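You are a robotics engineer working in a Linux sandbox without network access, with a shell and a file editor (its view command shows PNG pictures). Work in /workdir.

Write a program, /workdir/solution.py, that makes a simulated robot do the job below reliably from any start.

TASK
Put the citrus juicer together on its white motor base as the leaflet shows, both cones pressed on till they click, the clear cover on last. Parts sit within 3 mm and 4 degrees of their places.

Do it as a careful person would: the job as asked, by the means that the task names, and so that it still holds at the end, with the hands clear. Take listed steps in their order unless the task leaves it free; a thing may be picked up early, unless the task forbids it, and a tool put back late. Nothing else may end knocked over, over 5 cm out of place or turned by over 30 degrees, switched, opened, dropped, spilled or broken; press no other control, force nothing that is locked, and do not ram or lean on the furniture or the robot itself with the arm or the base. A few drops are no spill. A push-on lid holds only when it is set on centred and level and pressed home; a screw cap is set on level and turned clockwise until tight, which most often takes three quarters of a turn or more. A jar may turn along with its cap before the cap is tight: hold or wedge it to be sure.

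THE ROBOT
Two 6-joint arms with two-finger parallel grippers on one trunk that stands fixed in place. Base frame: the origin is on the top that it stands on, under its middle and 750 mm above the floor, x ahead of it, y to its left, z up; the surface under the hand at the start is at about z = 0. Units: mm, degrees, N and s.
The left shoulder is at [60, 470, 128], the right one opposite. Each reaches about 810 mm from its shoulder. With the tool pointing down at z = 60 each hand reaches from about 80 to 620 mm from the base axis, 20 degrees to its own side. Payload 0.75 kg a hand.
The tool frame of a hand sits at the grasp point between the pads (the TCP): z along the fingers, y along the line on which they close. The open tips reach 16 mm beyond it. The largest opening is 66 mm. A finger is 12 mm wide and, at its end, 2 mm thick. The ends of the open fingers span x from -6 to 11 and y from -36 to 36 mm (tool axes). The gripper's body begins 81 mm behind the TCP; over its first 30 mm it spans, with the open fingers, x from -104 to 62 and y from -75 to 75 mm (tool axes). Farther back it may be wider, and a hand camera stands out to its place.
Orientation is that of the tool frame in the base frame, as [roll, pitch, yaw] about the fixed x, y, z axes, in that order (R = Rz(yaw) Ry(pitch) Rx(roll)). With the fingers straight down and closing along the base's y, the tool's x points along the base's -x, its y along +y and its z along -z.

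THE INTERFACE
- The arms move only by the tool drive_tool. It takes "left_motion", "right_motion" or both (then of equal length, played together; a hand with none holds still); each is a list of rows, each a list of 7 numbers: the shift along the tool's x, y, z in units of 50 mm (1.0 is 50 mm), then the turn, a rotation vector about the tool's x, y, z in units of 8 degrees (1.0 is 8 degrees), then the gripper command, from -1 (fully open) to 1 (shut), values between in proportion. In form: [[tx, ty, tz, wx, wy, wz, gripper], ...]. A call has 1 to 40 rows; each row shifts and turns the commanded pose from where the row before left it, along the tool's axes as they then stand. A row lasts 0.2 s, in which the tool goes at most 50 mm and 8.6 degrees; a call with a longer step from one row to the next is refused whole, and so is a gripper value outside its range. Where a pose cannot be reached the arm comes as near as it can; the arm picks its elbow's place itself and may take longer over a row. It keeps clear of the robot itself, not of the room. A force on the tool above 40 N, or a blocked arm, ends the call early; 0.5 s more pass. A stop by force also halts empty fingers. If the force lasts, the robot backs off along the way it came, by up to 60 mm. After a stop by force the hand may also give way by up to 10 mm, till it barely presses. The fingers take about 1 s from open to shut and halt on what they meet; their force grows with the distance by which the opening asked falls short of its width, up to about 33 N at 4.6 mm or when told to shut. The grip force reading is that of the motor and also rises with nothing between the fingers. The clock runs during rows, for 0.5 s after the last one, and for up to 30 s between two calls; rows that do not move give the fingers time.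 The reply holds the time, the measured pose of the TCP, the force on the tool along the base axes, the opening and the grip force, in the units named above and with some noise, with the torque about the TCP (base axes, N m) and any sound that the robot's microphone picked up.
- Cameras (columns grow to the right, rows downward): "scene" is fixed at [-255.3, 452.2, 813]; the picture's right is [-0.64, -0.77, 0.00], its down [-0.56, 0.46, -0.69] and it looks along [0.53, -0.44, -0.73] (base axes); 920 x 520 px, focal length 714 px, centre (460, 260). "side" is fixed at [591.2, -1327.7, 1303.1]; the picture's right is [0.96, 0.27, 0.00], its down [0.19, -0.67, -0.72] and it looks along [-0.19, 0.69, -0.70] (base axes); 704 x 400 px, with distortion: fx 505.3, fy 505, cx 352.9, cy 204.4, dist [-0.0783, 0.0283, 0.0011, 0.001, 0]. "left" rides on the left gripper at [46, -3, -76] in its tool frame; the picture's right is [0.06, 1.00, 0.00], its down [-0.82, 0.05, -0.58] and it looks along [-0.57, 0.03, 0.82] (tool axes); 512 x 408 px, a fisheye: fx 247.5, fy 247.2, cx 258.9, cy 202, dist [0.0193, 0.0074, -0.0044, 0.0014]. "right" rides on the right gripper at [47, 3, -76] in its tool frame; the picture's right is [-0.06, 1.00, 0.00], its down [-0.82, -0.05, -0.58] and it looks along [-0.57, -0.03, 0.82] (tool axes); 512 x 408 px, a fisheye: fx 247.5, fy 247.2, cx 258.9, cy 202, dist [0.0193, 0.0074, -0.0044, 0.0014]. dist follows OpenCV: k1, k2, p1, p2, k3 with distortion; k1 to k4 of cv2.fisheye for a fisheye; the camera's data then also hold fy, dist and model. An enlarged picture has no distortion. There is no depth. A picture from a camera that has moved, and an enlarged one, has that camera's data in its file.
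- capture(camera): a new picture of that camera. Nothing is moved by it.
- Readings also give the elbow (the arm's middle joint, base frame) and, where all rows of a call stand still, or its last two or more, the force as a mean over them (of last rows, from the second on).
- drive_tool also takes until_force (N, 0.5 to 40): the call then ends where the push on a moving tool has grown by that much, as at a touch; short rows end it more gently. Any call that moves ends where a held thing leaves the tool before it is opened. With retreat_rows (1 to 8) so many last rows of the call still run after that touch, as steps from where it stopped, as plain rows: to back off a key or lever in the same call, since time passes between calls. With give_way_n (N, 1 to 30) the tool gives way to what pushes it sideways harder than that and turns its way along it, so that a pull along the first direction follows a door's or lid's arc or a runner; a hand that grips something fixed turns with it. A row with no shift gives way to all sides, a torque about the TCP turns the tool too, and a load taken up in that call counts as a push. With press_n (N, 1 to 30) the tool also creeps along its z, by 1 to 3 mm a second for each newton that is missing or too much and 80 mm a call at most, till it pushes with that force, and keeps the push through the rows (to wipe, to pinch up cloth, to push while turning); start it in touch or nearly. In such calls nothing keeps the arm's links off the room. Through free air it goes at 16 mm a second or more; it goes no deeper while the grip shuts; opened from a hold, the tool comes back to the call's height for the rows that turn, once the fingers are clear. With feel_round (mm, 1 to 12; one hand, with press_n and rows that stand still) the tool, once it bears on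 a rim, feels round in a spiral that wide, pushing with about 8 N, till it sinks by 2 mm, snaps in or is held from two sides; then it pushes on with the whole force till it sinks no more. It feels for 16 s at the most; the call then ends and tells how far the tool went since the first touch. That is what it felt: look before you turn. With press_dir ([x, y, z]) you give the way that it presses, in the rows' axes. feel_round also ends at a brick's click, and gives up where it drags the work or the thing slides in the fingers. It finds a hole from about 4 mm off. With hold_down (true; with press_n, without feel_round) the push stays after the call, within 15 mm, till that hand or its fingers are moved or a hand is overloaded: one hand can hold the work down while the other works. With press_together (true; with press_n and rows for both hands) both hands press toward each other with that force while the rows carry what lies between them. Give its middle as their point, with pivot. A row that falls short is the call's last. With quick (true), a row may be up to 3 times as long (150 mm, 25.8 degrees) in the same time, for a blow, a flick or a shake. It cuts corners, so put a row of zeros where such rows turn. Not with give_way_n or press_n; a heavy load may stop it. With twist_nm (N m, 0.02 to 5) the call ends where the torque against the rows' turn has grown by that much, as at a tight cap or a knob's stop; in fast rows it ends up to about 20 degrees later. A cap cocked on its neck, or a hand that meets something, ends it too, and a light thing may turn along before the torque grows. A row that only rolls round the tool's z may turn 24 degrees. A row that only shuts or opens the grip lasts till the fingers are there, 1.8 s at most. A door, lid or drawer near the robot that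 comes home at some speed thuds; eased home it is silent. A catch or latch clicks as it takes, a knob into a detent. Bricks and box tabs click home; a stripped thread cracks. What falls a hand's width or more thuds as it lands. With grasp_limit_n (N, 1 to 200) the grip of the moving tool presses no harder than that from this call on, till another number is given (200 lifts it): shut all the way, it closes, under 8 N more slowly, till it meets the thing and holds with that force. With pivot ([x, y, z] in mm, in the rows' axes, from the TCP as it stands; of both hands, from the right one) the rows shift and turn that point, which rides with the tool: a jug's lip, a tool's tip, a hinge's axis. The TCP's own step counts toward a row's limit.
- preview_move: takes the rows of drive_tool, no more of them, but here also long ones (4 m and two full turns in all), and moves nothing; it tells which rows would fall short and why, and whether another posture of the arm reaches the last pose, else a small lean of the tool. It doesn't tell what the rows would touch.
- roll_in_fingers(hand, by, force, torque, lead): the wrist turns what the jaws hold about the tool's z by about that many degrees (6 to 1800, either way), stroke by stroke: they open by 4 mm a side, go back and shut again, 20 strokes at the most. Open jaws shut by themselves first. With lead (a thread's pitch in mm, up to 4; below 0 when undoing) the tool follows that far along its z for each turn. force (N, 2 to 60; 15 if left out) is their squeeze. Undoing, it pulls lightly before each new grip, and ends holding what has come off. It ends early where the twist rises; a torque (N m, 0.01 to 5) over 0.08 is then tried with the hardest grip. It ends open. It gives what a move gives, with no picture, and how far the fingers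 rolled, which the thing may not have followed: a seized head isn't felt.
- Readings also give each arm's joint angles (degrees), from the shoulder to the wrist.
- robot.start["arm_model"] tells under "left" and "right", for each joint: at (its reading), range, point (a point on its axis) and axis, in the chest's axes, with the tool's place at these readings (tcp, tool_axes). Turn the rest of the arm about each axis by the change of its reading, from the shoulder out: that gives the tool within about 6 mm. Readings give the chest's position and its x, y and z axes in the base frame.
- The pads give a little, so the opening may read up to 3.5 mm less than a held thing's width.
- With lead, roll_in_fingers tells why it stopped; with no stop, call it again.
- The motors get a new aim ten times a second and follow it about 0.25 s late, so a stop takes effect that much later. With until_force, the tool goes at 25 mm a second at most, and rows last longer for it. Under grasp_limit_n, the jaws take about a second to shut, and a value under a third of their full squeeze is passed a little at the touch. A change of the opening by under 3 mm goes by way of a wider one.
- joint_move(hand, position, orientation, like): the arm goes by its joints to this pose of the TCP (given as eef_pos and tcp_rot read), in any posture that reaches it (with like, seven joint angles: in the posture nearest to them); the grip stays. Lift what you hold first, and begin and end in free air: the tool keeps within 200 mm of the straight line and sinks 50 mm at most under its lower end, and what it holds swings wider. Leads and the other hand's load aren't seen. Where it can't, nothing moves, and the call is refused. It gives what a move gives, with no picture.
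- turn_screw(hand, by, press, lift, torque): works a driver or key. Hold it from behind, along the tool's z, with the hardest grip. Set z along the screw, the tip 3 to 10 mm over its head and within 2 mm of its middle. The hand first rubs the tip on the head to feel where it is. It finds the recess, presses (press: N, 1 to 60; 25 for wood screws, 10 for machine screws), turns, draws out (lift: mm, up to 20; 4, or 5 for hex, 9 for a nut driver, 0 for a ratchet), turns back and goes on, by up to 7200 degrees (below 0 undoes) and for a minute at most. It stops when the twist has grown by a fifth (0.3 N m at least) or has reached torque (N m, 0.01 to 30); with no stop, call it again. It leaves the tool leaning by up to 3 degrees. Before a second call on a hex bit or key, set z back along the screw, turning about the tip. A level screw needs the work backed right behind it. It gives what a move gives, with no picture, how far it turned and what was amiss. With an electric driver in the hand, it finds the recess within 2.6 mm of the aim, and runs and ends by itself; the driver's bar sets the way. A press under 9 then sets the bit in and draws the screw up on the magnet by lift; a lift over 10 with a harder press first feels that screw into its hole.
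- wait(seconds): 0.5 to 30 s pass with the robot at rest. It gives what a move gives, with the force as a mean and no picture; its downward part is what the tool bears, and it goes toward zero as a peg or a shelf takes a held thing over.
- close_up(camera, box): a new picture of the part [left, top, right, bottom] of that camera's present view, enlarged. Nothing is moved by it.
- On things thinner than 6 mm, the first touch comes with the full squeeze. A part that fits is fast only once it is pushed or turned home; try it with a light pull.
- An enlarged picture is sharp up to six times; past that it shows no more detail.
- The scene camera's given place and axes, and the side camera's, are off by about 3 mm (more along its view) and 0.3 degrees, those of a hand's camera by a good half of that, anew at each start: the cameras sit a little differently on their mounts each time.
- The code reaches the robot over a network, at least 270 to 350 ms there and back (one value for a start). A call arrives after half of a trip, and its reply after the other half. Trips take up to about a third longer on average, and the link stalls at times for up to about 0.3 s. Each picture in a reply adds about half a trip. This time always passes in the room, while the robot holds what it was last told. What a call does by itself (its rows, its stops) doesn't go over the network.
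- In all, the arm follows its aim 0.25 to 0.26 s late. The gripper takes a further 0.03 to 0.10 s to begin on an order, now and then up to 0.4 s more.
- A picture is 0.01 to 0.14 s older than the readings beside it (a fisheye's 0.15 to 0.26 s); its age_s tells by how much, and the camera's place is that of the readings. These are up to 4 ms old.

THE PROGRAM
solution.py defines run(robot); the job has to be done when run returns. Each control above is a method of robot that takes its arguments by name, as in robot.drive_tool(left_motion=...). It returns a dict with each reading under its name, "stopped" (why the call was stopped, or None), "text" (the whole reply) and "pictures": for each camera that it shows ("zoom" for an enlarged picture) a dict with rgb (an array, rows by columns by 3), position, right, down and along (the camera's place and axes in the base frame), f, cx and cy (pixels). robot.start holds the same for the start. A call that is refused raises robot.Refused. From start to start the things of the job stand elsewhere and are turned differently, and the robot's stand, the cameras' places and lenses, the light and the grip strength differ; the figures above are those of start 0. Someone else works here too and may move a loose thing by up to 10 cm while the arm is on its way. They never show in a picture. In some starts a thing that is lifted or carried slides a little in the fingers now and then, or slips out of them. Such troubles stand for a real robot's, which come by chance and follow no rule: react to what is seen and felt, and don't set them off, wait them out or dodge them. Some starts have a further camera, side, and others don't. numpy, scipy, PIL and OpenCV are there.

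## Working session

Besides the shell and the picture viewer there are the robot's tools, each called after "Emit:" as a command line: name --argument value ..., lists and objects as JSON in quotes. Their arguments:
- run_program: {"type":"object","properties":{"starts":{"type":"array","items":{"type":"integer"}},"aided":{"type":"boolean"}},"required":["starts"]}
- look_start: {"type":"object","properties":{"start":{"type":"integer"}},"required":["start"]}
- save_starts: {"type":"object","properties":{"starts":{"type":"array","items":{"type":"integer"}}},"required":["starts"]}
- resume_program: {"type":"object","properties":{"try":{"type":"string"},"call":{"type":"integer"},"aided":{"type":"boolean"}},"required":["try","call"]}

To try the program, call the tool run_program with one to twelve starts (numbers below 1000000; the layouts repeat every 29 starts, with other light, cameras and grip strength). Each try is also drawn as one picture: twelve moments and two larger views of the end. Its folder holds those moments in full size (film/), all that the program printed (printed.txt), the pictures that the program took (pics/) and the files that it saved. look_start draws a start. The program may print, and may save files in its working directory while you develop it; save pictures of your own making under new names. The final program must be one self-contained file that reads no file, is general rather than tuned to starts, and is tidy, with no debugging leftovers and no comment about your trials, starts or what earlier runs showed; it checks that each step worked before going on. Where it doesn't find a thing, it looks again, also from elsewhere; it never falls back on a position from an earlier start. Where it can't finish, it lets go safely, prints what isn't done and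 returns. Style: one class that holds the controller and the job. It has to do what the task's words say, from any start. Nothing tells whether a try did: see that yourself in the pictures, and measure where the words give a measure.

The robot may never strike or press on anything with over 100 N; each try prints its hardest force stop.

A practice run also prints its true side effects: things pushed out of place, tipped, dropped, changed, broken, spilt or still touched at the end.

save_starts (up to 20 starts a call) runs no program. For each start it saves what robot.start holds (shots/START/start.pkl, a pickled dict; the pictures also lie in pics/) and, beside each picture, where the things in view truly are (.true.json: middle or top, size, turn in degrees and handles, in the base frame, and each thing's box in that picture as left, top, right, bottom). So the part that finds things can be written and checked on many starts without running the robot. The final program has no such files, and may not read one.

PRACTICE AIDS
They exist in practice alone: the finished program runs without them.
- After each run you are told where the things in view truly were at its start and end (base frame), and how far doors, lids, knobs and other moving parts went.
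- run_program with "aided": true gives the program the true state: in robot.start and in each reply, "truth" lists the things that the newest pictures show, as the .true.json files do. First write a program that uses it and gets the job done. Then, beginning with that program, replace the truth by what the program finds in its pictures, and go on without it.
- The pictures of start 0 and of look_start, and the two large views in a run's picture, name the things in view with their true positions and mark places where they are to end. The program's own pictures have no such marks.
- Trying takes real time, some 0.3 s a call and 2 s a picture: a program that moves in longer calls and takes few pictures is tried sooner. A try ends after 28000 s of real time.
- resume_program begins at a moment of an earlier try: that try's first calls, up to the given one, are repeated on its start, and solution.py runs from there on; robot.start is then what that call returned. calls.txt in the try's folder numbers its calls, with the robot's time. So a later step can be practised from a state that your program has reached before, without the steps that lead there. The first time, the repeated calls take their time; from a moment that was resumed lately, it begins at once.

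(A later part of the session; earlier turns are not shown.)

```bash
cd /workdir && cat src/p4_plan.py src/p5_search.py
```

```text
    # ---------------------------------------------------------------- planning

    @staticmethod
    def hand_points(opening):
        """Points all over the hand, and how much room each should have."""
        fingers = [(x, side * (opening / 2 + y), z) for side in (-1, 1)
                   for z, xs, ys in ((16, (-1, 9), (0, 2)), (8, (-4, 10), (1, 5)), (0, (-7, 12), (2, 9)),
                                     (-15, (-12, 15), (3, 16)), (-30, (-18, 18), (5, 24)), (-45, (-24, 20), (6, 32)),
                                     (-60, (-28, 22), (8, 42))) for x in xs for y in ys]
        body = [(x, y, z) for z in (-81, -111, -150) for x, half in ((62, 25), (35, 75), (0, 75), (-35, 75), (-70, 45),
                                                                      (-104, 30)) for y in np.linspace(-half, half, 5)]
        body += [(x, y, -70) for x in (35, 60) for y in (-18, 18)] + [(-115, y, -130) for y in (-30, 30)]
        points = np.array(fingers + body, float)
        return points, np.interp(points[:, 2], (-70, 0, 16), (9, 2, .5))

    def distance_to(self, shape, points):
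        """Distance from points in a part's frame to the part."""
        key = id(shape)
        if key not in self.fields:
            free = np.ones((600, 400), np.uint8)
            bodies = [getattr(shape, 'body', shape.profile), getattr(shape, 'knob', shape.profile[:1])]
            if hasattr(shape, 'blades'):
                bodies.append([(0, 0), (shape.blades[1], 0), shape.blades[1::2], (0, shape.blades[3])])
            for body in bodies:
                cv2.fillPoly(free, [np.round((np.array(body) + (0, 100)) * 2).astype(np.int32)], 0)
            self.fields[key] = cv2.distanceTransform(free, cv2.DIST_L2, 5) / 2
        columns = np.minimum(2 * np.hypot(points[:, 0], points[:, 1]) + .5, 399).astype(int)
        return self.fields[key][np.clip(2 * (points[:, 2] + 100) + .5, 0, 599).astype(int), columns]

    def room(self, arm, points, ignore=None, parked=False):
        """Distance from each point to the nearest thing: table, mast, arms, leaflet and standing parts."""
        gaps = [points[:, 2], norm(points[:, :2], axis=1) - 55]
        for other in self.arms:
            across = norm(points[:, :2] - other.shoulder[:2], axis=1)
            gaps += [np.maximum(across - 62, points[:, 2] - 170), np.maximum(across - 110, points[:, 2] - 12)]
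            if other is not arm:
                hand = self.home(other) if parked else self.tool(other)
                gaps.append(norm(points - apply(hand, (0, 0, -110)), axis=1) - 150)
        if self.leaflet is not None:
            x, y, z = apply(invert(self.leaflet), points).T
            gaps.append(np.maximum.reduce([np.abs(x) - 220, .5 * z - .866 * y - 10, y - 200, z - 272]))
        for part in self.parts.values():
            if part is not ignore and part.pose is not None:
                local = apply(invert(part.pose), points)
                gaps.append(self.distance_to(part.shape, local))
                if part.name == 'jug':
                    gaps.append(norm(np.maximum(np.abs(local - (-80, 0, 35)) - (17, 8, 25), 0), axis=1))
        return np.min(gaps, axis=0)

    def posture_cost(self, arm, poses, opening, ignore):
        """How awkward and how cramped these tool poses are: over 20 if too cramped, infinite if out of reach."""
        joints = [self.joints_for(arm, pose) for pose in poses]
        freedom = min(self.freedom(arm, q) for q in joints)
        if freedom < 0:
            return np.inf
        points, wanted = self.hand_points(opening)
        spare = self.room(arm, np.concatenate([apply(pose, points) for pose in poses]), ignore, parked=True)
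        spare = spare / np.tile(wanted, len(poses))
        return (3 * max(0, 1 - freedom / (18 * DEG)) ** 2 + 4 * max(0, 1 - spare.min() / 3) ** 2
                + 20 * np.sum(spare < .8) + (joints[0][3] / (60 * DEG)) ** 2 + (joints[0][5] / (130 * DEG)) ** 2)

    @staticmethod
    def grasp_for(part, lean, side):
        """The tool pose in the part's frame, heading along its x."""
        radius, height = part.shape.hold
        tip = (radius, 0, height) if part.name == 'sweep' else (0, side * radius, height)
        deeper = 2.5 if part.name == 'spindle' and abs(lean) > 30 * DEG else 0
        return hand_pose(np.array(tip, float), 0, lean) @ frame((0, 0, deeper))

    def seat_of(self, part, height=None):
        """Where the part belongs, or where it has to be at this height on its way there."""
        base, spindle, strainer = (self.parts[name] for name in ('base', 'spindle', 'strainer'))
        height = part.shape.seat if height is None else height
        centre = base.pose[:3, 3]
        if part.name == 'cover' and height > part.shape.seat + 2:
            centre = (centre + strainer.pose[:3, 3]) / 2
        elif part.name != 'cover' and height > 102 and spindle.seated:
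            centre = apply(spindle.pose, UP * spindle.shape.height)
        return frame((*centre[:2], height))

    def stack_top(self):
        return max(part.shape.seat + part.shape.height for part in self.parts.values() if part.seated)

    def placing(self, arm, part, in_hand, target, lift):
        """The best turn about the upright in which to set the held part on a target, and its cost."""
        options = []
        for yaw in np.arange(24) * 15 * DEG:
            poses = [raised(target @ yawed(yaw) @ invert(in_hand), height) for height in (0, lift)]
            options.append((self.posture_cost(arm, poses, part.shape.width + 8, part), yaw))
        return min(options)

    def plan(self, part):
        """Chooses the arm and the grasp that suit both the place where the part stands and its seat."""
        shape, best = part.shape, Bag(cost=np.inf)
        yaws = np.arange(0, 360, 120 if part.name == 'sweep' else 15) * DEG
        leans = [-20, -10, 0, 10, 17, 24, 30, 36] if part.pose[2, 2] > .8 else [*range(-75, -30, 7), *range(33, 80, 7)]
        sides = (-1, 1) if part.name == 'strainer' else (1,)
        for arm, lean, side in itertools.product(self.arms, np.array(leans) * DEG, sides):
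            grasp = self.grasp_for(part, lean, side)
            placing = self.placing(arm, part, invert(grasp), self.seat_of(part), self.stack_top() + HOVER - shape.seat)
            base_cost = ((lean - 5 * DEG) / (25 * DEG)) ** 2 + placing[0]
            for yaw in yaws if base_cost < best.cost else ():
                turned = yawed(yaw) @ grasp
                poses = [raised(part.pose @ turned, lift) for lift in (0, 25, 60)]
                cost = base_cost + self.posture_cost(arm, poses, shape.gape, part)
                if cost < best.cost:
                    best = Bag(cost=cost, arm=arm, grasp=turned, lean=lean)
        if best.cost > 60:
            raise self.Trouble(f'no hand can bring the {part.name} to its place')
        return best

    def home(self, arm):
        """A high pose beside the work."""
        inward = -np.sign(arm.shoulder[1])
        return hand_pose(arm.shoulder * (1, 1, 0) + (250, 40 * inward, 270), 10 * DEG * inward, 0)

    def go_to(self, arm, goal, still=0):
        """Takes the hand, and what it holds, to a pose by the shortest of some routes that keeps clear of things."""
        points, wanted = self.hand_points(arm.opening)
        if arm.held:
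            load = apply(invert(self.tool(arm)), self.surroundings(arm.held, 0))
            points, wanted = np.r_[points, load, [arm.grasp[:3, 3]]], np.r_[wanted, np.full(len(load) + 1, 5)]
        start, routes = self.tool(arm), []
        for lift, drop, by_home in itertools.product((0, 50, 100, 160, 220), (0, 30, 70, 130), (0, 1)):
            poses = [raised(start, lift)] * (lift > 0) + [self.home(arm)] * by_home + [raised(goal, drop)] * (drop > 0)
            stations = [self.joints_for(arm, pose) for pose in poses + [goal]]
            if min(self.freedom(arm, q) for q in stations) > -4 * DEG:
                routes.append((lift + drop + 400 * by_home, stations))
        best, at_start = (-np.inf, None), self.room(arm, apply(start, points), arm.held)
        for _, stations in sorted(routes, key=lambda route: route[0]):
            path = np.concatenate([np.linspace(a, b, 3 + int(norm(b - a) / (5 * DEG)))[1:]
                                   for a, b in zip([arm.q] + stations, stations)])
            tools = np.array([self.tool(arm, q) for q in path])
            gaps = self.room(arm, np.concatenate([apply(tool, points) for tool in tools]), arm.held)
            gone, to_go = (norm((tools - end)[:, :2, 3], axis=1)[:, None] for end in (start, goal))
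            needed = np.minimum(np.minimum(wanted, at_start) + .3 * gone, wanted + np.minimum(.3 * to_go, 20))
            spare = np.min(gaps.reshape(len(tools), -1) - needed)
            best = max(best, (spare, stations), key=lambda route: route[0])
            if spare > -.5:
                break
        if best[0] < -12:
            raise self.Trouble(f'the {arm.name} arm finds no free way')
        self.swing(arm, best[1], 110 if arm.held else 180, still)


    # ---------------------------------------------------------------- searching

    def vacant(self, points, part):
        """Which of these points on the table are within the arms' range and not taken by another part."""
        free = (np.abs(points[:, 0] - 300) < 380) & (np.abs(points[:, 1]) < 680) & (norm(points[:, :2], axis=1) > 55)
        for other in self.parts.values():
            if other is not part and other.pose is not None and other.name != 'sweep':
                free &= norm((points - other.pose[:3, 3])[:, :2], axis=1) > other.shape.radius
        return free

    def likeness(self, view, shape, edges, poses):
        """Like contrast; the small parts have to show their tint as well."""
        if shape.radius > 60:
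            return self.contrast(view, edges, poses, 4)
        return self.contrast(view, edges, poses, 2.5, shape.tint)

    def scan(self, view, part, rests):
        """Tries the part's outline wherever its tint shows. A rest is its pose on a spot, with x away from the camera."""
        shape, eye = part.shape, view.pose[:3, 3]
        large = shape.radius > 60
        stride = 3 if large else 2
        rows, columns = np.nonzero((self.tinted(view, shape.tint) > view.blind)[::stride, ::stride])
        sight = self.rays(view, stride * np.c_[columns, rows] + .5)
        sight = sight[sight[:, 2] < -.4]
        merits, poses = [np.zeros(0)], [np.zeros((0, 4, 4))]
        for rest in rests:
            spot = apply(rest, shape.spot)
            rest = frame(-spot * (1, 1, 0)) @ rest
            away = sight * (spot[2] - eye[2]) / sight[:, 2:] * (1, 1, 0)
            away = away[self.vacant(eye * (1, 1, 0) + away, part)]
            bands = norm(away, axis=1) // 60
            for band in np.unique(bands):
                offsets = away[bands == band]
                seen_from = apply(invert(rest), (-norm(offsets, axis=1).mean(), 0, eye[2]))
                edges = self.outline(shape, seen_from, max(shape.radius, shape.height) / 5)
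                bearings = np.arctan2(offsets[:, 1:2], offsets[:, :1])
                poses.append(frames(eye * (1, 1, 0) + offsets, bearings * UP) @ rest)
                merits.append(self.likeness(view, shape, edges, poses[-1]))
        merits, poses, best = np.concatenate(merits), np.concatenate(poses), []
        while len(best) < 3 and len(merits) and merits.max() > .12:
            best.append(poses[merits.argmax()])
            merits[norm(poses[:, :3, 3] - best[-1][:3, 3], axis=1) < 25] = 0
        return best

    def appraise(self, view, part, pose, widely=False):
        """How well a picture shows the part at or near this pose, and what share of it is in view."""
        self.correct(view)
        slopes = self.sensitivity(view, pose[:3, 3], part)
        slopes[:, part.slot] = 0
        doubt = slopes @ self.doubt @ slopes.T + spread(10, .5, .5, 8)
        if widely:
            result = self.fit_part(view, part, pose, doubt)
        else:
            result = self.fit(view, lambda at: self.part_edges(view, part, at), pose, doubt, reaches=(8, 5, 3))
        if result.count < 12:
            return 0, result.seen * (result.shown > 20)
        return (result.share + self.likeness(view, part.shape, result.edges, result.pose[None])[0]) / 2, result.seen

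    def candidates(self, part, views):
        """The places at which the pictures best agree on the part, as (agreement, pose, picture)."""
        found, handled = [], part.origin is not None and self.parts['base'].pose is not None
        for view in views:
            self.correct(view)
            for pose in self.scan(view, part, self.rests(part)) + ([self.seat_of(part)] if handled else []):
                quality, seen = self.appraise(view, part, pose)
                found.append((quality * min(seen / .8, 1), pose, view))
        tried = []
        for quality, pose, first in sorted(found, key=lambda candidate: -candidate[0]):
            if quality > .38 and len(tried) < 4 and all(norm((pose - other)[:3, 3]) > 45 for other in tried):
                tried.append(pose)
                others = [self.appraise(view, part, pose, widely=True) for view in views
                          if view is not first and self.in_sight(view, part, pose)]
                qualities, seen = np.array([(quality, 1), (.3, .6)] + others).T
                yield np.average(qualities, weights=seen ** 3), pose, first

    def rests(self, part):
        """The ways in which a part may rest on the table; after the first survey it may have fallen over."""
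        rests = [yawed(angle * DEG) for angle in range(0, 120 if part.name == 'sweep' else 1, 10)]
        for tilt in part.shape.lies if self.surveys > 1 else ():
            radii, heights = np.transpose(part.shape.profile)
            lift = np.max(radii * np.sin(tilt * DEG) - heights * np.cos(tilt * DEG))
            rests += [yawed(angle * DEG) @ frame(lift * UP, turn((0, tilt * DEG, 0))) for angle in range(0, 360, 12)]
        return rests

    def identify(self, part, views):
        """Seeks a part in these pictures and measures it in all that show it."""
        _, pose, first = max([(part.shape.sure, None, None), *self.candidates(part, views)], key=lambda found: found[0])
        if first is not None:
            self.expect(part, pose, spread(25, .2, .05, 8) if pose[2, 3] < 1 else spread(15, 2, 4, 8))
            for view in sorted(views, key=lambda view: view is not first):
                if view is first or self.in_sight(view, part, part.pose):
                    self.measure(view, part, least=.45 if view is first else .7)

    def find_handle(self, view, jug):
        """Turns the jug's pose to where a picture shows its green handle."""
        angles = np.arange(0, 360, 3) * DEG
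        points = np.stack([apply(jug.pose, self.revolve((-radius, 58), angles)) for radius in range(70, 94, 4)])
        green = self.sample(self.tinted(view, TINTS.green), self.project(view, points)).mean(axis=0)
        green = sum(np.roll(green, shift) for shift in (-1, 0, 1)) / 3
        if green.max() > .6:
            jug.pose = jug.pose @ yawed(angles[green.argmax()])

    def find_leaflet(self, views):
        """Finds the leaflet, which the hands have to keep clear of and whose pictures are not to be taken for parts."""
        middle = LEAFLET.mean(axis=0)
        edges = np.concatenate([self.line(a, b, middle - a - (b - a) / 2, [LIGHT], middle + (0, -866, 500), 30)
                                for a, b in zip(LEAFLET, np.roll(LEAFLET, 1, axis=0))])
        best = np.array([470, 0, -90 * DEG])
        for steps, counts in ((16, (9, 18, 5)), (4, (4, 4, 4))):
            grid = np.stack(np.meshgrid(*[np.arange(-n, n + 1) for n in counts]), axis=-1).reshape(-1, 3)
            grid = best + grid * steps * (1, 1, DEG / 3)
            poses = frames(grid * (1, 1, 0), grid * UP)
            merits = sum(self.contrast(view, edges, poses, 2 + steps / 2) for view in views)
            best = grid[merits.argmax()]
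        if merits.max() > .5:
            self.leaflet = poses[merits.argmax()]

    def in_sight(self, view, part, pose):
        middle = apply(pose, [UP * part.shape.height / 2])
        return (self.sample(view.blind, self.project(view, middle)[None], outside=1)[0, 0] == 0
                and unit(middle[0] - view.pose[:3, 3]) @ view.pose[:3, 2] > .5)

    def review(self, view):
        """Refines the parts that a picture shows well, and forgets the loose ones that are no longer there."""
        top = [part for part in self.parts.values() if part.seated][-1]
        for part in self.parts.values():
            if part.pose is not None and self.in_sight(view, part, part.pose):
                result = self.measure(view, part, least=.68)
                loose = not part.seated or part is top and part.name == 'base'
                if loose and result.seen > .8 and result.shown > 20 and result.share < .3:
                    part.pose = None

    def overlook(self, shift, heading):
        """Pictures of the table from each free hand, taken from so far outward and with such a heading."""
        views = []
        for arm in self.arms:
            self.park(arm)
        for arm in (arm for arm in self.arms if not arm.held):
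            side = np.sign(arm.shoulder[1])
            self.set_opening(arm, 66)
            for x, y, lean in ((200, 230, -12), (290, 250, 8), (335, 220, 30)):
                tip = np.array([x + max(shift, 0) / 6, side * (y + shift), 300 + min(shift, 0) / 3])
                self.go_to(arm, hand_pose(tip, side * heading * DEG, lean * DEG), still=2)
                if not arm.calibrated:
                    self.calibrate_mount(arm)
                views.append(self.photograph(arm))
            self.park(arm)
        return views

    def survey(self, needed):
        """Looks over the table if a part is missing, and again from other places while it is not found."""
        for shift, heading in ((0, 0), (90, -20), (-110, 20), (180, 10)):
            missing = [part for part in self.parts.values() if self.whereabouts(part) is None]
            urgent = [part for part in missing if part is needed or part.name == 'base']
            if not missing or not urgent and shift < 0:
                return
            self.surveys += 1
            views = self.overlook(shift, heading)
            for view in views:
                self.review(view)
            for names in (('cover', 'jug', 'strainer', 'base'), ('large cone', 'small cone', 'spindle', 'sweep')):
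                for name in names:
                    if self.whereabouts(self.parts[name]) is None:
                        self.identify(self.parts[name], views)
                for view in views:
                    self.correct(view)
                if self.leaflet is None:
                    self.find_leaflet(views)
                for view in views if self.leaflet is not None else ():
                    self.blank(view, apply(self.leaflet, LEAFLET))
        for part in urgent:
            if part.pose is None:
                raise self.Trouble(f'the {part.name} is not to be found')
```

```bash
cd /workdir && cat dev/harness.py; cat build.sh; cat dev/ed.py; cat dev/off.py
```

```text
import sys,pickle,time,copy,json,traceback; sys.path.insert(0,'/workdir/dev')
import numpy as np, cv2
from PIL import Image
import juicer
from juicer import *
np.set_printoptions(precision=1,suppress=True,linewidth=200)
NAMES={'base':'juicer motor base','spindle':'drive spindle','jug':'juicer jug','strainer':'pulp strainer','sweep':'pulp sweep','small cone':'small juicing cone','large cone':'large juicing cone','cover':'juicer cover','leaflet':'leaflet'}
SHORT={v:k for k,v in NAMES.items()}
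def truepose(t):
    k=SHORT[t['name']]; p=np.array(t['centre'],float); p[2]=t['foot_top_z'][0]; a=np.radians(t['yaw']); u=np.array([np.cos(a),np.sin(a),0]); w=np.array([-u[1],u[0],0])
    if k=='jug': p+=u*16
    if k=='sweep': p-=u*12
    if k=='leaflet': p-=w*96
    return frame(p,turn([0,0,a]))
class Spy:
    def __init__(s,robot): s.robot=robot; s.start=robot.start; s.Refused=robot.Refused; s.n=0; s.truth={}; s.clock=0; s.take(robot.start)
    def take(s,r):
        s.clock=r.get('clock',s.clock)
        for t in r.get('truth',None) or []:
            if t['name'] in SHORT: s.truth[SHORT[t['name']]]=t
    def __getattr__(s,name):
        if name.startswith('__'): raise AttributeError(name)
        def f(**k):
            s.n+=1; r=getattr(s.robot,name)(**k); s.take(r)
            extra=[l for l in r['text'].split('\n') if l and not l.startswith(('left','right','chest','clock','truth'))]
            if name not in('capture','close_up') and (extra or r['stopped']): s.owner.note('!!',name,r['stopped'],extra)
            return r
        return f
class Dev(Juicer):
    verbose=1; keep=True
    def __init__(s,robot):
        super().__init__(Spy(robot)); s.log=open('log.txt','w') if hasattr(robot,'capture') else sys.stdout; s.robot.owner=s
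    def photograph(s,arm,points=None):
        v=super().photograph(arm,points); v.n=s.robot.n; v.drawn=None
        if s.keep: s.dump('v%03d.pkl'%v.n,view=Bag(**{**vars(v),'image':None,'logs':None,'arm':arm.name,'rgb':v.rgb}))
        return v
    def view(s,p):
        v=Juicer.view(p); v.rgb=p['rgb']; return v
    def dump(s,name,**more):
        pickle.dump(dict(arms=[Bag(**{**vars(a),'lens':None}) for a in s.arms],parts=s.parts,doubt=s.doubt,leaflet=s.leaflet,n=s.robot.n,truth=s.robot.truth,**more),open(name,'wb'))
    def checkpoint(s,name):
        s.dump('ck_%s.pkl'%name.replace(' ','_'),start=s.robot.start); s.note('checkpoint',name)
    def restore(s,path):
        d=pickle.load(open(path,'rb')); s.arms,s.parts,s.doubt,s.leaflet=d['arms'],d['parts'],d['doubt'],d['leaflet']; s.robot.n=d['n']; s.robot.truth={**d['truth'],**s.robot.truth}; s.robot.start=d['start']
        for p in s.parts.values(): p.shape=SHAPES[p.name]
    def overlay(s,v,r):
        if not hasattr(r,'edges') or not hasattr(v,'n'): return
        if v.drawn is None:
            v.drawn=cv2.resize(v.rgb,None,fx=1.5,fy=1.5,interpolation=cv2.INTER_CUBIC)
        u=s.project(v,apply(r.pose,r.edges[:,:3]))
        for a,g,iv in zip(u,r.good,r.in_view):
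            if iv: cv2.circle(v.drawn,(int(a[0]*1.5),int(a[1]*1.5)),1,(0,255,255) if g else (255,0,0),-1)
        Image.fromarray(v.drawn).save('o%03d.jpg'%v.n,quality=88)
    def fit_part(s,v,part,e,d,**k):
        r=super().fit_part(v,part,e,d,**k); s.overlay(v,r); s.last=r; return r
    def err(s,name,pose):
        t=s.robot.truth.get(name)
        if not t: return ''
        return 'err %s tilt %.1f/%s'%(pose[:3,3]-truepose(t)[:3,3],np.degrees(np.arccos(min(1,pose[2,2]))),t['tilt'])
    def measure(s,v,part,*a,**k):
        old=part.pose; r=super().measure(v,part,*a,**k)
        if s.verbose and r.shown>5: s.note(' ',v.arm.name[0],'measure',part.name,'share %.2f n %d seen %.1f surp %.1f'%(r.share,r.count,r.seen,r.surprise),'OK' if r.accepted else 'NO','shift',between(old,r.pose)*np.r_[1,1,1,[1/DEG]*3],s.err(part.name,part.pose))
        return r
    def gauge_grasp(s,arm,*a,**k):
        old=arm.grasp; ok=super().gauge_grasp(arm,*a,**k); r=s.last
        s.note('  gauge',arm.held.name,ok,'share %.2f n %d'%(r.share,r.count),'change(tool)',between(old,arm.grasp)*np.r_[1,1,1,[1/DEG]*3],'opening',arm.opening,s.err(arm.held.name,s.whereabouts(arm.held)))
        return ok
    def nudge(s,arm,goal,point,*a,**k):
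        q=arm.q; b=s.miss(arm,goal,point); super().nudge(arm,goal,point,*a,**k)
        if s.verbose>1: s.note('    nudge',b[:3],'->',s.miss(arm,goal,point)*np.r_[1,1,1,[1/DEG]*3],'way',arm.way,'bias',(arm.bias/DEG*10).round().astype(int))
    def plan(s,part,*a,**k):
        t=time.time(); p=super().plan(part,*a,**k); s.note('plan',part.name,p.arm.name,'lean %.0f cost %.1f'%(p.lean/DEG,p.cost),'q',s.joints_for(p.arm,part.pose@p.grasp)/DEG,'%.1fs'%(time.time()-t)); return p
    def note(s,*w):
        print('[%d %.0fs]'%(s.robot.n,s.robot.clock),*[round(x,2) if isinstance(x,float) else x for x in w],file=s.log,flush=True)
        if w[0] in('TROUBLE','!!'): print('[%d %.0fs]'%(s.robot.n,s.robot.clock),*w)
        if w[0]=='TROUBLE':
            if not isinstance(w[1],RuntimeError): traceback.print_exc()
            s.checkpoint('trouble%d'%s.robot.n)
    def install(s,part):
        s.checkpoint(part.name); super().install(part)
        t=s.robot.truth.get(part.name); b=s.robot.truth.get('base')
        s.note('DONE',part.name,'est',(part.pose-s.parts['base'].pose)[:3,3] if part.pose is not None else None,*(('true',(truepose(t)-truepose(b))[:3,3],t['tilt']) if t and b else ()))
    def identify(s,part,views):
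        super().identify(part,views); s.note('identify',part.name,None if part.pose is None else (part.pose[:3,3],s.err(part.name,part.pose)))
    def pass_gate(s,arm,goal,gate):
        n=s.robot.n; super().pass_gate(arm,goal,gate); s.note('  gate',gate,'calls',s.robot.n-n,s.whereabouts(arm.held)[:3,3])
    def press(s,arm,force):
        a=s.tool(arm); super().press(arm,force); s.note('  press',force,between(a,s.tool(arm))[:3],s.clicked())
    def release(s,arm,h):
        s.note('  release',arm.held.name,s.whereabouts(arm.held)[:3,3]-s.seat_of(arm.held)[:3,3]); super().release(arm,h)
#!/bin/sh
cd /workdir/src && cat p[0-9]*.py > /workdir/dev/juicer.py
def sub(path,old,new):
    p='/workdir/src/'+path; s=open(p).read(); assert s.count(old)==1,(path,old,s.count(old)); open(p,'w').write(s.replace(old,new))
def method(path,name,new):
    """replaces a method (with its decorator)"""
    import re
    p='/workdir/src/'+path; s=open(p).read()
    m=re.search(r'(    @staticmethod\n)?    def %s\(.*?(?=\n    @staticmethod\n|\n    def |\n    # ----|\Z)'%name,s,re.S); assert m,name
    open(p,'w').write(s[:m.start()]+new.strip('\n')+'\n'+s[m.end():])
import sys,glob,os; sys.path.insert(0,'/workdir/dev')
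from harness import *
class Fake:
    Refused=Exception
def load(path):
    d=pickle.load(open(path,'rb')); f=Fake()
    f.start=d.get('start') or pickle.load(open(sorted(glob.glob(os.path.dirname(path)+'/ck_*.pkl'))[0],'rb'))['start']
    s=Dev(f); s.arms,s.parts,s.doubt,s.leaflet=d['arms'],d['parts'],d['doubt'],d['leaflet']; s.robot.truth=d['truth']
    for p in s.parts.values(): p.shape=SHAPES[p.name]
    s.saved=d.get('view')
    return s
def survey(run):
    """controller in the state after the mount calibration, and the wide views"""
    s=load(run+'/ck_end.pkl'); views=[]
    for f in sorted(glob.glob(run+'/v*.pkl')):
        v=pickle.load(open(f,'rb'))['view']
        if v.fisheye is None: continue
        v.image=cv2.GaussianBlur(v.rgb.astype(np.float32),(0,0),.8); v.logs=np.log(cv2.GaussianBlur(v.image,(0,0),1.2)+10); v.arm=s.arms[v.arm=='right']; s.correct(v); views.append(v)
    s.overlay=lambda *a:None
    return s,views
def revive(s,f):
    v=pickle.load(open(f,'rb'))['view']
    v.image=cv2.GaussianBlur(v.rgb.astype(np.float32),(0,0),.8); v.logs=np.log(cv2.GaussianBlur(v.image,(0,0),1.2)+10); v.arm=s.arms[v.arm=='right']; s.correct(v); v.masks={}; v.arm.table=getattr(v.arm,'table',np.log([202.,162,116])); s.find_table_colour(v); return v
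def first_survey(run):
    fs=[f for f in sorted(glob.glob(run+'/v*.pkl'))[:8] if pickle.load(open(f,'rb'))['view'].fisheye is not None][:6]
    s=load(fs[-1]); s.overlay=lambda *a:None; s.verbose=0
    return s,[revive(s,f) for f in fs]
RUNS=[r for r in sorted(glob.glob('/workdir/runs/0*')) if int(os.path.basename(r)[:3])>=18 and len(glob.glob(r+'/v*.pkl'))>=8]
```

```bash
cd /workdir && ./build.sh && python3 -c "
import sys; sys.path.insert(0,'dev'); import harness" && python3 -m pyflakes dev/juicer.py 2>&1 | head; nproc; df -h /workdir | tail -1; ls runs | tail -12
```

```text
python3.13: No module named pyflakes
2
/dev/vda        252G  4.6G   77G   6% /
019_start40
019_start41
019_start43
019_start44
020_start40
020_start41
020_start45
020_start46
020_start47
020_start48
020_start49
020_start50
```

Emit:
run_program --starts '[48,46,51,52]' --aided true

```text
start 48: the program ran to its end; ended at 695 s after 337 calls; force stops 0; side effects: none; picture: runs/024_start48/film.png
truly, at the start (base frame, mm): juicer motor base middle [213.0, -64.0, 29.0], turned -95.0 degrees; drive spindle middle [390.0, -40.0, 48.0], turned 84.0 degrees; juicer jug middle [218.0, 174.0, 30.0], turned 172.0 degrees; pulp strainer middle [205.0, -236.0, 11.0], turned 90.0 degrees; pulp sweep middle [443.0, 319.0, 8.0], turned -173.0 degrees; juicer cover middle [327.0, -482.0, 40.0], turned 127.0 degrees; small juicing cone middle [346.0, -157.0, 17.0], turned 50.0 degrees; large juicing cone middle [383.0, 71.0, 24.0], turned 102.0 degrees; pepper mill knob middle [298.0, 390.0, 9.0], turned 90.0 degrees; mill spring middle [218.0, 370.0, 8.0], turned 90.0 degrees; leaflet middle [557.0, -29.0, 133.0], turned -89.0 degrees; pepper grinder ring middle [313.0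, 465.0, 7.0], turned 90.0 degrees; pepper mill foot middle [213.0, 443.0, 10.0], turned 90.0 degrees; pepper mill body middle [233.0, 530.0, 44.0], turned 90.0 degrees; pepper mill head middle [333.0, 553.0, 17.0], turned -90.0 degrees
truly, at the end (base frame, mm): juicer motor base middle [213.0, -64.0, 29.0], turned -95.0 degrees; drive spindle middle [213.0, -64.0, 86.0], turned 107.0 degrees; juicer jug middle [227.0, -72.0, 82.0], turned 150.0 degrees; pulp strainer middle [213.0, -64.0, 111.0], turned 102.0 degrees; pulp sweep middle [443.0, 319.0, 8.0], turned -173.0 degrees; juicer cover middle [327.0, -482.0, 40.0], turned 127.0 degrees; small juicing cone middle [346.0, -157.0, 17.0], turned 50.0 degrees; large juicing cone middle [383.0, 71.0, 24.0], turned 102.0 degrees; pepper mill body middle [233.0, 530.0, 44.0], turned 90.0 degrees; pepper grinder ring middle [313.0, 465.0, 7.0], turned 90.0 degrees; pepper mill knob middle [298.0, 390.0, 9.0], turned 90.0 degrees; pepper mill foot middle [213.0, 443.0, 10.0], turned 90.0 degrees; pepper mill head middle [333.0, 553.0, 17.0], turned -90.0 degrees; mill spring middle [218.0, 370.0, 8.0], turned 90.0 degrees; pepper grinder shaft middle [348.0, 645.0, 69.0], turned -90.0 degrees; salt grinder shaft middle [348.0, 705.0, 69.0], turned -90.0 degrees
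[151 302s] TROUBLE the cover is no longer where it stood
[177 356s] TROUBLE the cover is no longer where it stood
[204 412s] TROUBLE the cover is no longer where it stood
[230 466s] TROUBLE the cover is no longer where it stood
[256 519s] TROUBLE the cover is no longer where it stood
[282 574s] TROUBLE the cover is no longer where it stood
[309 631s] TROUBLE the cover is no longer where it stood
[335 688s] TROUBLE the cover is no longer where it stood
Not in place: sweep, small cone, large cone, cover; the cover is no longer where it stood.

start 46: the program ran to its end; ended at 925 s after 550 calls; force stops 0; side effects: none; picture: runs/024_start46/film.png
truly, at the start (base frame, mm): juicer motor base middle [243.0, -45.0, 29.0], turned -90.0 degrees; drive spindle middle [357.0, -29.0, 48.0], turned 88.0 degrees; juicer jug middle [269.0, 149.0, 30.0], turned -172.0 degrees; pulp strainer middle [220.0, -211.0, 11.0], turned 94.0 degrees; pulp sweep middle [187.0, 305.0, 8.0], turned 88.0 degrees; juicer cover middle [332.0, -392.0, 40.0], turned 141.0 degrees; small juicing cone middle [346.0, -158.0, 17.0], turned 83.0 degrees; large juicing cone middle [366.0, 31.0, 24.0], turned 93.0 degrees; leaflet middle [540.0, -38.0, 133.0], turned -98.0 degrees; mill spring middle [218.0, 370.0, 8.0], turned 90.0 degrees; pepper mill knob middle [298.0, 390.0, 9.0], turned 90.0 degrees; pepper mill foot middle [213.0, 443.0, 10.0], turned 90.0 degrees; pepper grinder ring middle [313.0, 465.0, 7.0], turned 90.0 degrees; pepper mill body middle [233.0, 530.0, 44.0], turned 90.0 degrees; pepper mill head middle [333.0, 553.0, 17.0], turned -90.0 degrees
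truly, at the end (base frame, mm): juicer motor base middle [243.0, -45.0, 29.0], turned -90.0 degrees; drive spindle middle [242.0, -45.0, 86.0], turned 74.0 degrees; juicer jug middle [257.0, -50.0, 82.0], turned 165.0 degrees; pulp strainer middle [241.0, -46.0, 111.0], turned 109.0 degrees; pulp sweep middle [231.0, -41.0, 112.0], turned 161.0 degrees; juicer cover middle [332.0, -392.0, 40.0], turned 141.0 degrees; small juicing cone middle [242.0, -45.0, 139.0], turned 170.0 degrees; large juicing cone middle [366.0, 31.0, 24.0], turned 93.0 degrees; pepper mill body middle [233.0, 530.0, 44.0], turned 90.0 degrees; pepper grinder ring middle [313.0, 465.0, 7.0], turned 90.0 degrees; pepper mill knob middle [298.0, 390.0, 9.0], turned 90.0 degrees; pepper mill foot middle [213.0, 443.0, 10.0], turned 90.0 degrees; pepper mill head middle [333.0, 553.0, 17.0], turned -90.0 degrees; mill spring middle [218.0, 370.0, 8.0], turned 90.0 degrees; pepper grinder shaft middle [348.0, 645.0, 69.0], turned -90.0 degrees; salt grinder shaft middle [348.0, 705.0, 69.0], turned -90.0 degrees
[245 449s] TROUBLE the small cone has not clicked
[291 518s] TROUBLE the small cone has not clicked
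[329 578s] TROUBLE the small cone has not clicked
[371 643s] TROUBLE the small cone has not clicked
[420 716s] TROUBLE the small cone has not clicked
[461 780s] TROUBLE the small cone has not clicked
[507 851s] TROUBLE the small cone has not clicked
[549 918s] TROUBLE the small cone has not clicked
Not in place: small cone, large cone, cover; the small cone has not clicked.

start 51: the program ran to its end; ended at 867 s after 552 calls; force stops 0; side effects: none; picture: runs/024_start51/film.png
truly, at the start (base frame, mm): juicer motor base middle [189.0, -104.0, 29.0], turned 3.0 degrees; drive spindle middle [327.0, -128.0, 48.0], turned 118.0 degrees; juicer jug middle [166.0, 129.0, 30.0], turned 163.0 degrees; pulp strainer middle [124.0, -275.0, 11.0], turned 84.0 degrees; pulp sweep middle [399.0, 266.0, 8.0], turned -62.0 degrees; juicer cover middle [267.0, -456.0, 40.0], turned 27.0 degrees; small juicing cone middle [359.0, -278.0, 17.0], turned -148.0 degrees; large juicing cone middle [388.0, 32.0, 24.0], turned 71.0 degrees; leaflet middle [550.0, -73.0, 133.0], turned -90.0 degrees; pepper mill knob middle [298.0, 390.0, 9.0], turned 90.0 degrees; mill spring middle [218.0, 370.0, 8.0], turned 90.0 degrees; pepper mill foot middle [213.0, 443.0, 10.0], turned 90.0 degrees; pepper grinder ring middle [313.0, 465.0, 7.0], turned 90.0 degrees; pepper mill body middle [233.0, 530.0, 44.0], turned 90.0 degrees
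truly, at the end (base frame, mm): juicer motor base middle [189.0, -104.0, 29.0], turned 3.0 degrees; drive spindle middle [189.0, -104.0, 86.0], turned 147.0 degrees; juicer jug middle [203.0, -111.0, 82.0], turned 156.0 degrees; pulp strainer middle [189.0, -104.0, 111.0], turned 59.0 degrees; pulp sweep middle [197.0, -113.0, 112.0], turned -45.0 degrees; juicer cover middle [267.0, -456.0, 40.0], turned 27.0 degrees; small juicing cone middle [189.0, -104.0, 139.0], turned -99.0 degrees; large juicing cone middle [189.0, -104.0, 149.0], turned 89.0 degrees; pepper mill body middle [233.0, 530.0, 44.0], turned 90.0 degrees; pepper grinder ring middle [313.0, 465.0, 7.0], turned 90.0 degrees; pepper mill knob middle [298.0, 390.0, 9.0], turned 90.0 degrees; pepper mill head middle [333.0, 553.0, 17.0], turned -90.0 degrees; pepper mill foot middle [213.0, 443.0, 10.0], turned 90.0 degrees; mill spring middle [218.0, 370.0, 8.0], turned 90.0 degrees; pepper grinder shaft middle [348.0, 645.0, 69.0], turned -90.0 degrees; salt grinder shaft middle [348.0, 705.0, 69.0], turned -90.0 degrees
[240 418s] !! drive_tool None ['heard: snap']
[298 500s] TROUBLE the large cone has not clicked
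[333 551s] TROUBLE the large cone has not clicked
[367 600s] TROUBLE the large cone has not clicked
[402 650s] TROUBLE the large cone has not clicked
[438 701s] TROUBLE the large cone has not clicked
[476 754s] TROUBLE the large cone has not clicked
[511 804s] TROUBLE the large cone has not clicked
[551 860s] TROUBLE the large cone has not clicked
Not in place: large cone, cover; the large cone has not clicked.

start 52: the program ran to its end; ended at 742 s after 459 calls; force stops 0; side effects: none; picture: runs/024_start52/film.png
truly, at the start (base frame, mm): juicer motor base middle [167.0, -41.0, 29.0], turned 83.0 degrees; drive spindle middle [307.0, -153.0, 48.0], turned 108.0 degrees; juicer jug middle [198.0, 149.0, 30.0], turned 170.0 degrees; pulp strainer middle [173.0, -220.0, 11.0], turned 98.0 degrees; pulp sweep middle [411.0, 273.0, 8.0], turned 4.0 degrees; juicer cover middle [278.0, -401.0, 40.0], turned -123.0 degrees; small juicing cone middle [387.0, -112.0, 17.0], turned -41.0 degrees; large juicing cone middle [360.0, 44.0, 24.0], turned 86.0 degrees; leaflet middle [540.0, -9.0, 133.0], turned -90.0 degrees; mill spring middle [218.0, 370.0, 8.0], turned 90.0 degrees; pepper mill knob middle [298.0, 390.0, 9.0], turned 90.0 degrees; pepper mill foot middle [213.0, 443.0, 10.0], turned 90.0 degrees; pepper grinder ring middle [313.0, 465.0, 7.0], turned 90.0 degrees; pepper mill body middle [233.0, 530.0, 44.0], turned 90.0 degrees; pepper mill head middle [333.0, 553.0, 17.0], turned -90.0 degrees
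truly, at the end (base frame, mm): juicer motor base middle [167.0, -41.0, 29.0], turned 83.0 degrees; drive spindle middle [166.0, -40.0, 86.0], turned 130.0 degrees; juicer jug middle [182.0, -44.0, 82.0], turned 165.0 degrees; pulp strainer middle [166.0, -40.0, 111.0], turned 97.0 degrees; pulp sweep middle [410.0, 271.0, 8.0], turned -1.0 degrees; juicer cover middle [278.0, -401.0, 40.0], turned -123.0 degrees; small juicing cone middle [387.0, -112.0, 17.0], turned -41.0 degrees; large juicing cone middle [360.0, 44.0, 24.0], turned 86.0 degrees; pepper mill body middle [233.0, 530.0, 44.0], turned 90.0 degrees; pepper grinder ring middle [313.0, 465.0, 7.0], turned 90.0 degrees; pepper mill knob middle [298.0, 390.0, 9.0], turned 90.0 degrees; pepper mill foot middle [213.0, 443.0, 10.0], turned 90.0 degrees; pepper mill head middle [333.0, 553.0, 17.0], turned -90.0 degrees; mill spring middle [218.0, 370.0, 8.0], turned 90.0 degrees; pepper grinder shaft middle [348.0, 645.0, 69.0], turned -90.0 degrees; salt grinder shaft middle [348.0, 705.0, 69.0], turned -90.0 degrees
[167 320s] TROUBLE the sweep is no longer where it stood
[228 421s] TROUBLE the sweep does not go down on its seat
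[261 463s] TROUBLE the sweep does not go down on its seat
[293 505s] TROUBLE the sweep does not go down on its seat
[327 552s] TROUBLE the sweep does not go down on its seat
[361 597s] TROUBLE the sweep does not go down on its seat
[396 644s] TROUBLE the sweep does not go down on its seat
[443 705s] TROUBLE the sweep does not go down on its seat
Not in place: sweep, small cone, large cone, cover; the sweep does not go down on its seat.
```

```bash
cd /workdir && grep -v nudge runs/024_start48/log.txt | awk '/DONE strainer/{f=1} f' | head -50 | cut -c1-200
```

```text
[141 281s] DONE strainer est [ 0.6  0.1 99.8] true [  0.   0. 100.] 0
[141 281s] checkpoint sweep
[141 281s] plan sweep left lean 17 cost 0.9 q [ 18.   20.  105.8  16.6  41.1 -44.6] 0.5s
[144 291s]   l measure sweep share 1.00 n 72 seen 0.7 surp 0.9 OK shift [ 0.9  0.5 -0.1  0.  -0.  -0.7] err [ 0.6  2.6 -0. ] tilt 0.0/0
[146 294s]   l measure sweep share 0.90 n 135 seen 0.9 surp 1.1 OK shift [ 0.3  0.1 -0.6 -0.1  0.  -0.3] err [ 0.7  2.7 -0. ] tilt 0.0/0
[151 302s]   l measure sweep share 0.83 n 177 seen 1.0 surp 2.2 OK shift [ 0.3 -0.6 -1.1 -0.2 -0.  -0.2] err [ 1.   2.5 -0.1] tilt 0.0/0
[151 302s]   l measure small cone share 0.05 n 1 seen 1.0 surp 0.1 NO shift [-0.3  0.1 -0.   0.  -0.  -0. ] err [ 1.9  2.7 -0. ] tilt 0.0/0
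[151 302s]   l measure cover share 0.05 n 3 seen 1.0 surp 0.3 NO shift [ 0.3 -0.1  0.7 -0.   0.   0. ] err [ 3.7  0.2 -0. ] tilt 0.0/0
[151 302s] TROUBLE the cover is no longer where it stood
[151 302s] checkpoint trouble151
[168 336s]   l measure base share 0.86 n 44 seen 0.7 surp 0.5 OK shift [ 0.3 -0.6  0.4 -0.1 -0.   0. ] err [ 1.5  2.5 -0. ] tilt 0.0/0
[168 336s]   l measure spindle share 1.00 n 26 seen 1.0 surp 1.1 OK shift [ 0.1  0.8 -0.9 -0.1 -0.  -0. ] err [1.7 3.6 0. ] tilt 0.5/0
[168 336s]   l measure jug share 0.29 n 4 seen 0.7 surp 0.3 NO shift [-0.3 -0.1  0.1  0.  -0.  -0.1] err [2.1 1.7 0.2] tilt 0.2/0
[168 336s]   l measure strainer share 0.89 n 110 seen 0.8 surp 1.0 OK shift [ 0.4 -0.5  0.6 -0.1  0.   0. ] err [ 2.1  2.5 -0.3] tilt 0.0/0
[168 336s]   l measure sweep share 0.78 n 58 seen 1.0 surp 0.3 OK shift [-0.3  0.3 -0.1 -0.   0.1  0. ] err [ 1.   2.6 -0.1] tilt 0.0/0
[168 336s]   l measure sweep share 0.86 n 69 seen 1.0 surp 0.8 OK shift [-0.8  0.5 -0.3  0.   0.1  0. ] err [ 0.9  2.6 -0.1] tilt 0.0/0
[168 336s]   l measure small cone share 0.69 n 25 seen 1.0 surp 0.3 OK shift [-0.2  0.2 -0.3  0.   0.  -0.1] err [ 1.9  2.7 -0.1] tilt 0.0/0
[168 336s]   l measure large cone share 0.97 n 29 seen 1.0 surp 0.4 OK shift [ 0.   0.3 -0.2  0.  -0.  -0. ] err [ 0.9  2.1 -0.1] tilt 0.0/0
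[168 336s]   l measure sweep share 0.82 n 66 seen 1.0 surp 0.7 OK shift [-0.8 -0.3 -0.5 -0.1  0.1  0.2] err [ 0.9  2.5 -0.1] tilt 0.0/0
[168 336s]   l measure large cone share 1.00 n 20 seen 0.7 surp 0.6 OK shift [-0.5  0.4 -0.4  0.1  0.  -0.1] err [ 0.9  2.1 -0.1] tilt 0.0/0
[168 336s]   r measure base share 0.56 n 25 seen 0.7 surp 0.2 NO shift [-0.  -0.2 -0.1  0.  -0.   0. ] err [ 1.5  2.5 -0. ] tilt 0.0/0
[168 336s]   r measure spindle share 1.00 n 26 seen 1.0 surp 0.6 OK shift [ 0.1 -0.7 -0.4  0.  -0.1 -0. ] err [ 1.7  3.7 -0. ] tilt 0.5/0
[168 336s]   r measure jug share 0.43 n 6 seen 0.7 surp 0.2 NO shift [ 0.3  0.1  0.   0.  -0.   0. ] err [2.1 1.7 0.2] tilt 0.2/0
[168 336s]   r measure strainer share 0.73 n 88 seen 0.6 surp 0.6 OK shift [ 0.   0.5  0.4  0.1 -0.   0. ] err [ 2.1  2.5 -0.2] tilt 0.0/0
[168 336s]   r measure small cone share 0.57 n 17 seen 1.0 surp 0.4 NO shift [-0.2 -0.4 -0.1 -0.   0.  -0.1] err [ 1.9  2.7 -0.1] tilt 0.0/0
[168 336s]   r measure base share 0.71 n 25 seen 0.5 surp 0.4 OK shift [ 0.1 -0.4 -0.2  0.   0.   0. ] err [ 1.5  2.5 -0. ] tilt 0.0/0
[168 336s]   r measure spindle share 1.00 n 26 seen 1.0 surp 0.6 OK shift [-0.3 -0.5 -0.2  0.1 -0.   0.1] err [ 1.7  3.6 -0. ] tilt 0.6/0
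[168 336s]   r measure jug share 0.33 n 3 seen 0.5 surp 0.3 NO shift [-0.3 -0.1 -0.1  0.  -0.   0. ] err [2.  1.7 0.2] tilt 0.2/0
[168 336s]   r measure strainer share 0.82 n 89 seen 0.6 surp 0.7 OK shift [-0.3  0.3  0.2  0.  -0.  -0. ] err [ 2.1  2.6 -0.2] tilt 0.0/0
[168 336s]   r measure sweep share 0.84 n 56 seen 1.0 surp 0.2 OK shift [ 0.3 -0.2 -0.2 -0.   0.  -0. ] err [ 0.9  2.5 -0.1] tilt 0.0/0
[168 336s]   r measure small cone share 0.56 n 18 seen 1.0 surp 0.3 NO shift [-0.2 -0.1 -0.1  0.   0.  -0. ] err [ 1.9  2.7 -0.1] tilt 0.0/0
[168 336s]   r measure large cone share 1.00 n 32 seen 1.0 surp 0.3 OK shift [ 0.2 -0.1 -0.1  0.   0.  -0. ] err [ 0.9  2.1 -0.1] tilt 0.0/0
[168 336s]   r measure large cone share 1.00 n 32 seen 1.0 surp 0.1 OK shift [ 0.1  0.1  0.   0.   0.  -0. ] err [ 0.9  2.1 -0.1] tilt 0.0/0
[168 336s]   r measure cover share 1.00 n 80 seen 1.0 surp 0.7 OK shift [-0.6  2.3 -0.7  0.1  0.  -0.1] err [ 3.7  0.8 -0. ] tilt 0.0/0
[168 336s]   r measure cover share 1.00 n 57 seen 0.7 surp 0.7 OK shift [-0.9  0.1 -0.6  0.1  0.1 -0. ] err [ 3.5  0.7 -0. ] tilt 0.0/0
[168 336s] identify cover (array([ 330.5, -481.3,   -0. ]), 'err [ 3.5  0.7 -0. ] tilt 0.0/0')
[168 336s] plan sweep left lean 17 cost 1.0 q [ 17.9  20.2 105.6  16.9  41.3 -45.3] 0.5s
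[170 345s]   l measure sweep share 0.92 n 73 seen 0.7 surp 0.6 OK shift [ 0.6  0.2 -0.   0.  -0.1 -0.2] err [ 0.9  2.6 -0.1] tilt 0.0/0
[172 349s]   l measure sweep share 0.90 n 132 seen 0.9 surp 1.0 OK shift [-0.2 -0.  -0.6 -0.1  0.  -0.1] err [ 0.9  2.6 -0.1] tilt 0.0/0
[177 356s]   l measure sweep share 0.85 n 188 seen 1.0 surp 2.1 OK shift [ 0.5 -0.3 -0.8 -0.2 -0.1 -0.1] err [ 1.1  2.6 -0.2] tilt 0.0/0
[177 356s]   l measure small cone share 0.00 n 0 seen 1.0 surp 0.1 NO shift [-0.2  0.   0.   0.  -0.  -0. ] err [ 1.9  2.7 -0. ] tilt 0.0/0
[177 356s]   l measure cover share 0.12 n 7 seen 1.0 surp 0.5 NO shift [ 1.  -0.3  1.  -0.1  0.   0.1] err [ 3.5  0.8 -0. ] tilt 0.0/0
[177 356s] TROUBLE the cover is no longer where it stood
[177 356s] checkpoint trouble177
[194 391s]   l measure base share 0.79 n 41 seen 0.7 surp 0.4 OK shift [ 0.2 -0.4  0.3 -0.1 -0.   0. ] err [ 1.5  2.5 -0. ] tilt 0.0/0
[194 391s]   l measure spindle share 1.00 n 26 seen 1.0 surp 1.1 OK shift [ 0.3  0.8 -0.9 -0.1 -0.   0. ] err [ 1.7  3.7 -0. ] tilt 0.5/0
[194 391s]   l measure jug share 0.46 n 6 seen 0.7 surp 0.3 NO shift [-0.3  0.1  0.   0.  -0.  -0. ] err [2.1 1.8 0.3] tilt 0.2/0
[194 391s]   l measure strainer share 0.90 n 113 seen 0.8 surp 0.9 OK shift [ 0.5 -0.4  0.4 -0.2 -0.   0. ] err [ 2.1  2.6 -0.2] tilt 0.0/0
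[194 391s]   l measure sweep share 0.76 n 60 seen 1.0 surp 0.2 OK shift [-0.2  0.1 -0.1 -0.   0.   0. ] err [ 1.1  2.6 -0.2] tilt 0.0/0
[194 391s]   l measure base share 0.93 n 41 seen 0.6 surp 0.3 OK shift [ 0.2 -0.1  0.  -0.1  0.   0. ] err [ 1.5  2.5 -0. ] tilt 0.0/0
```

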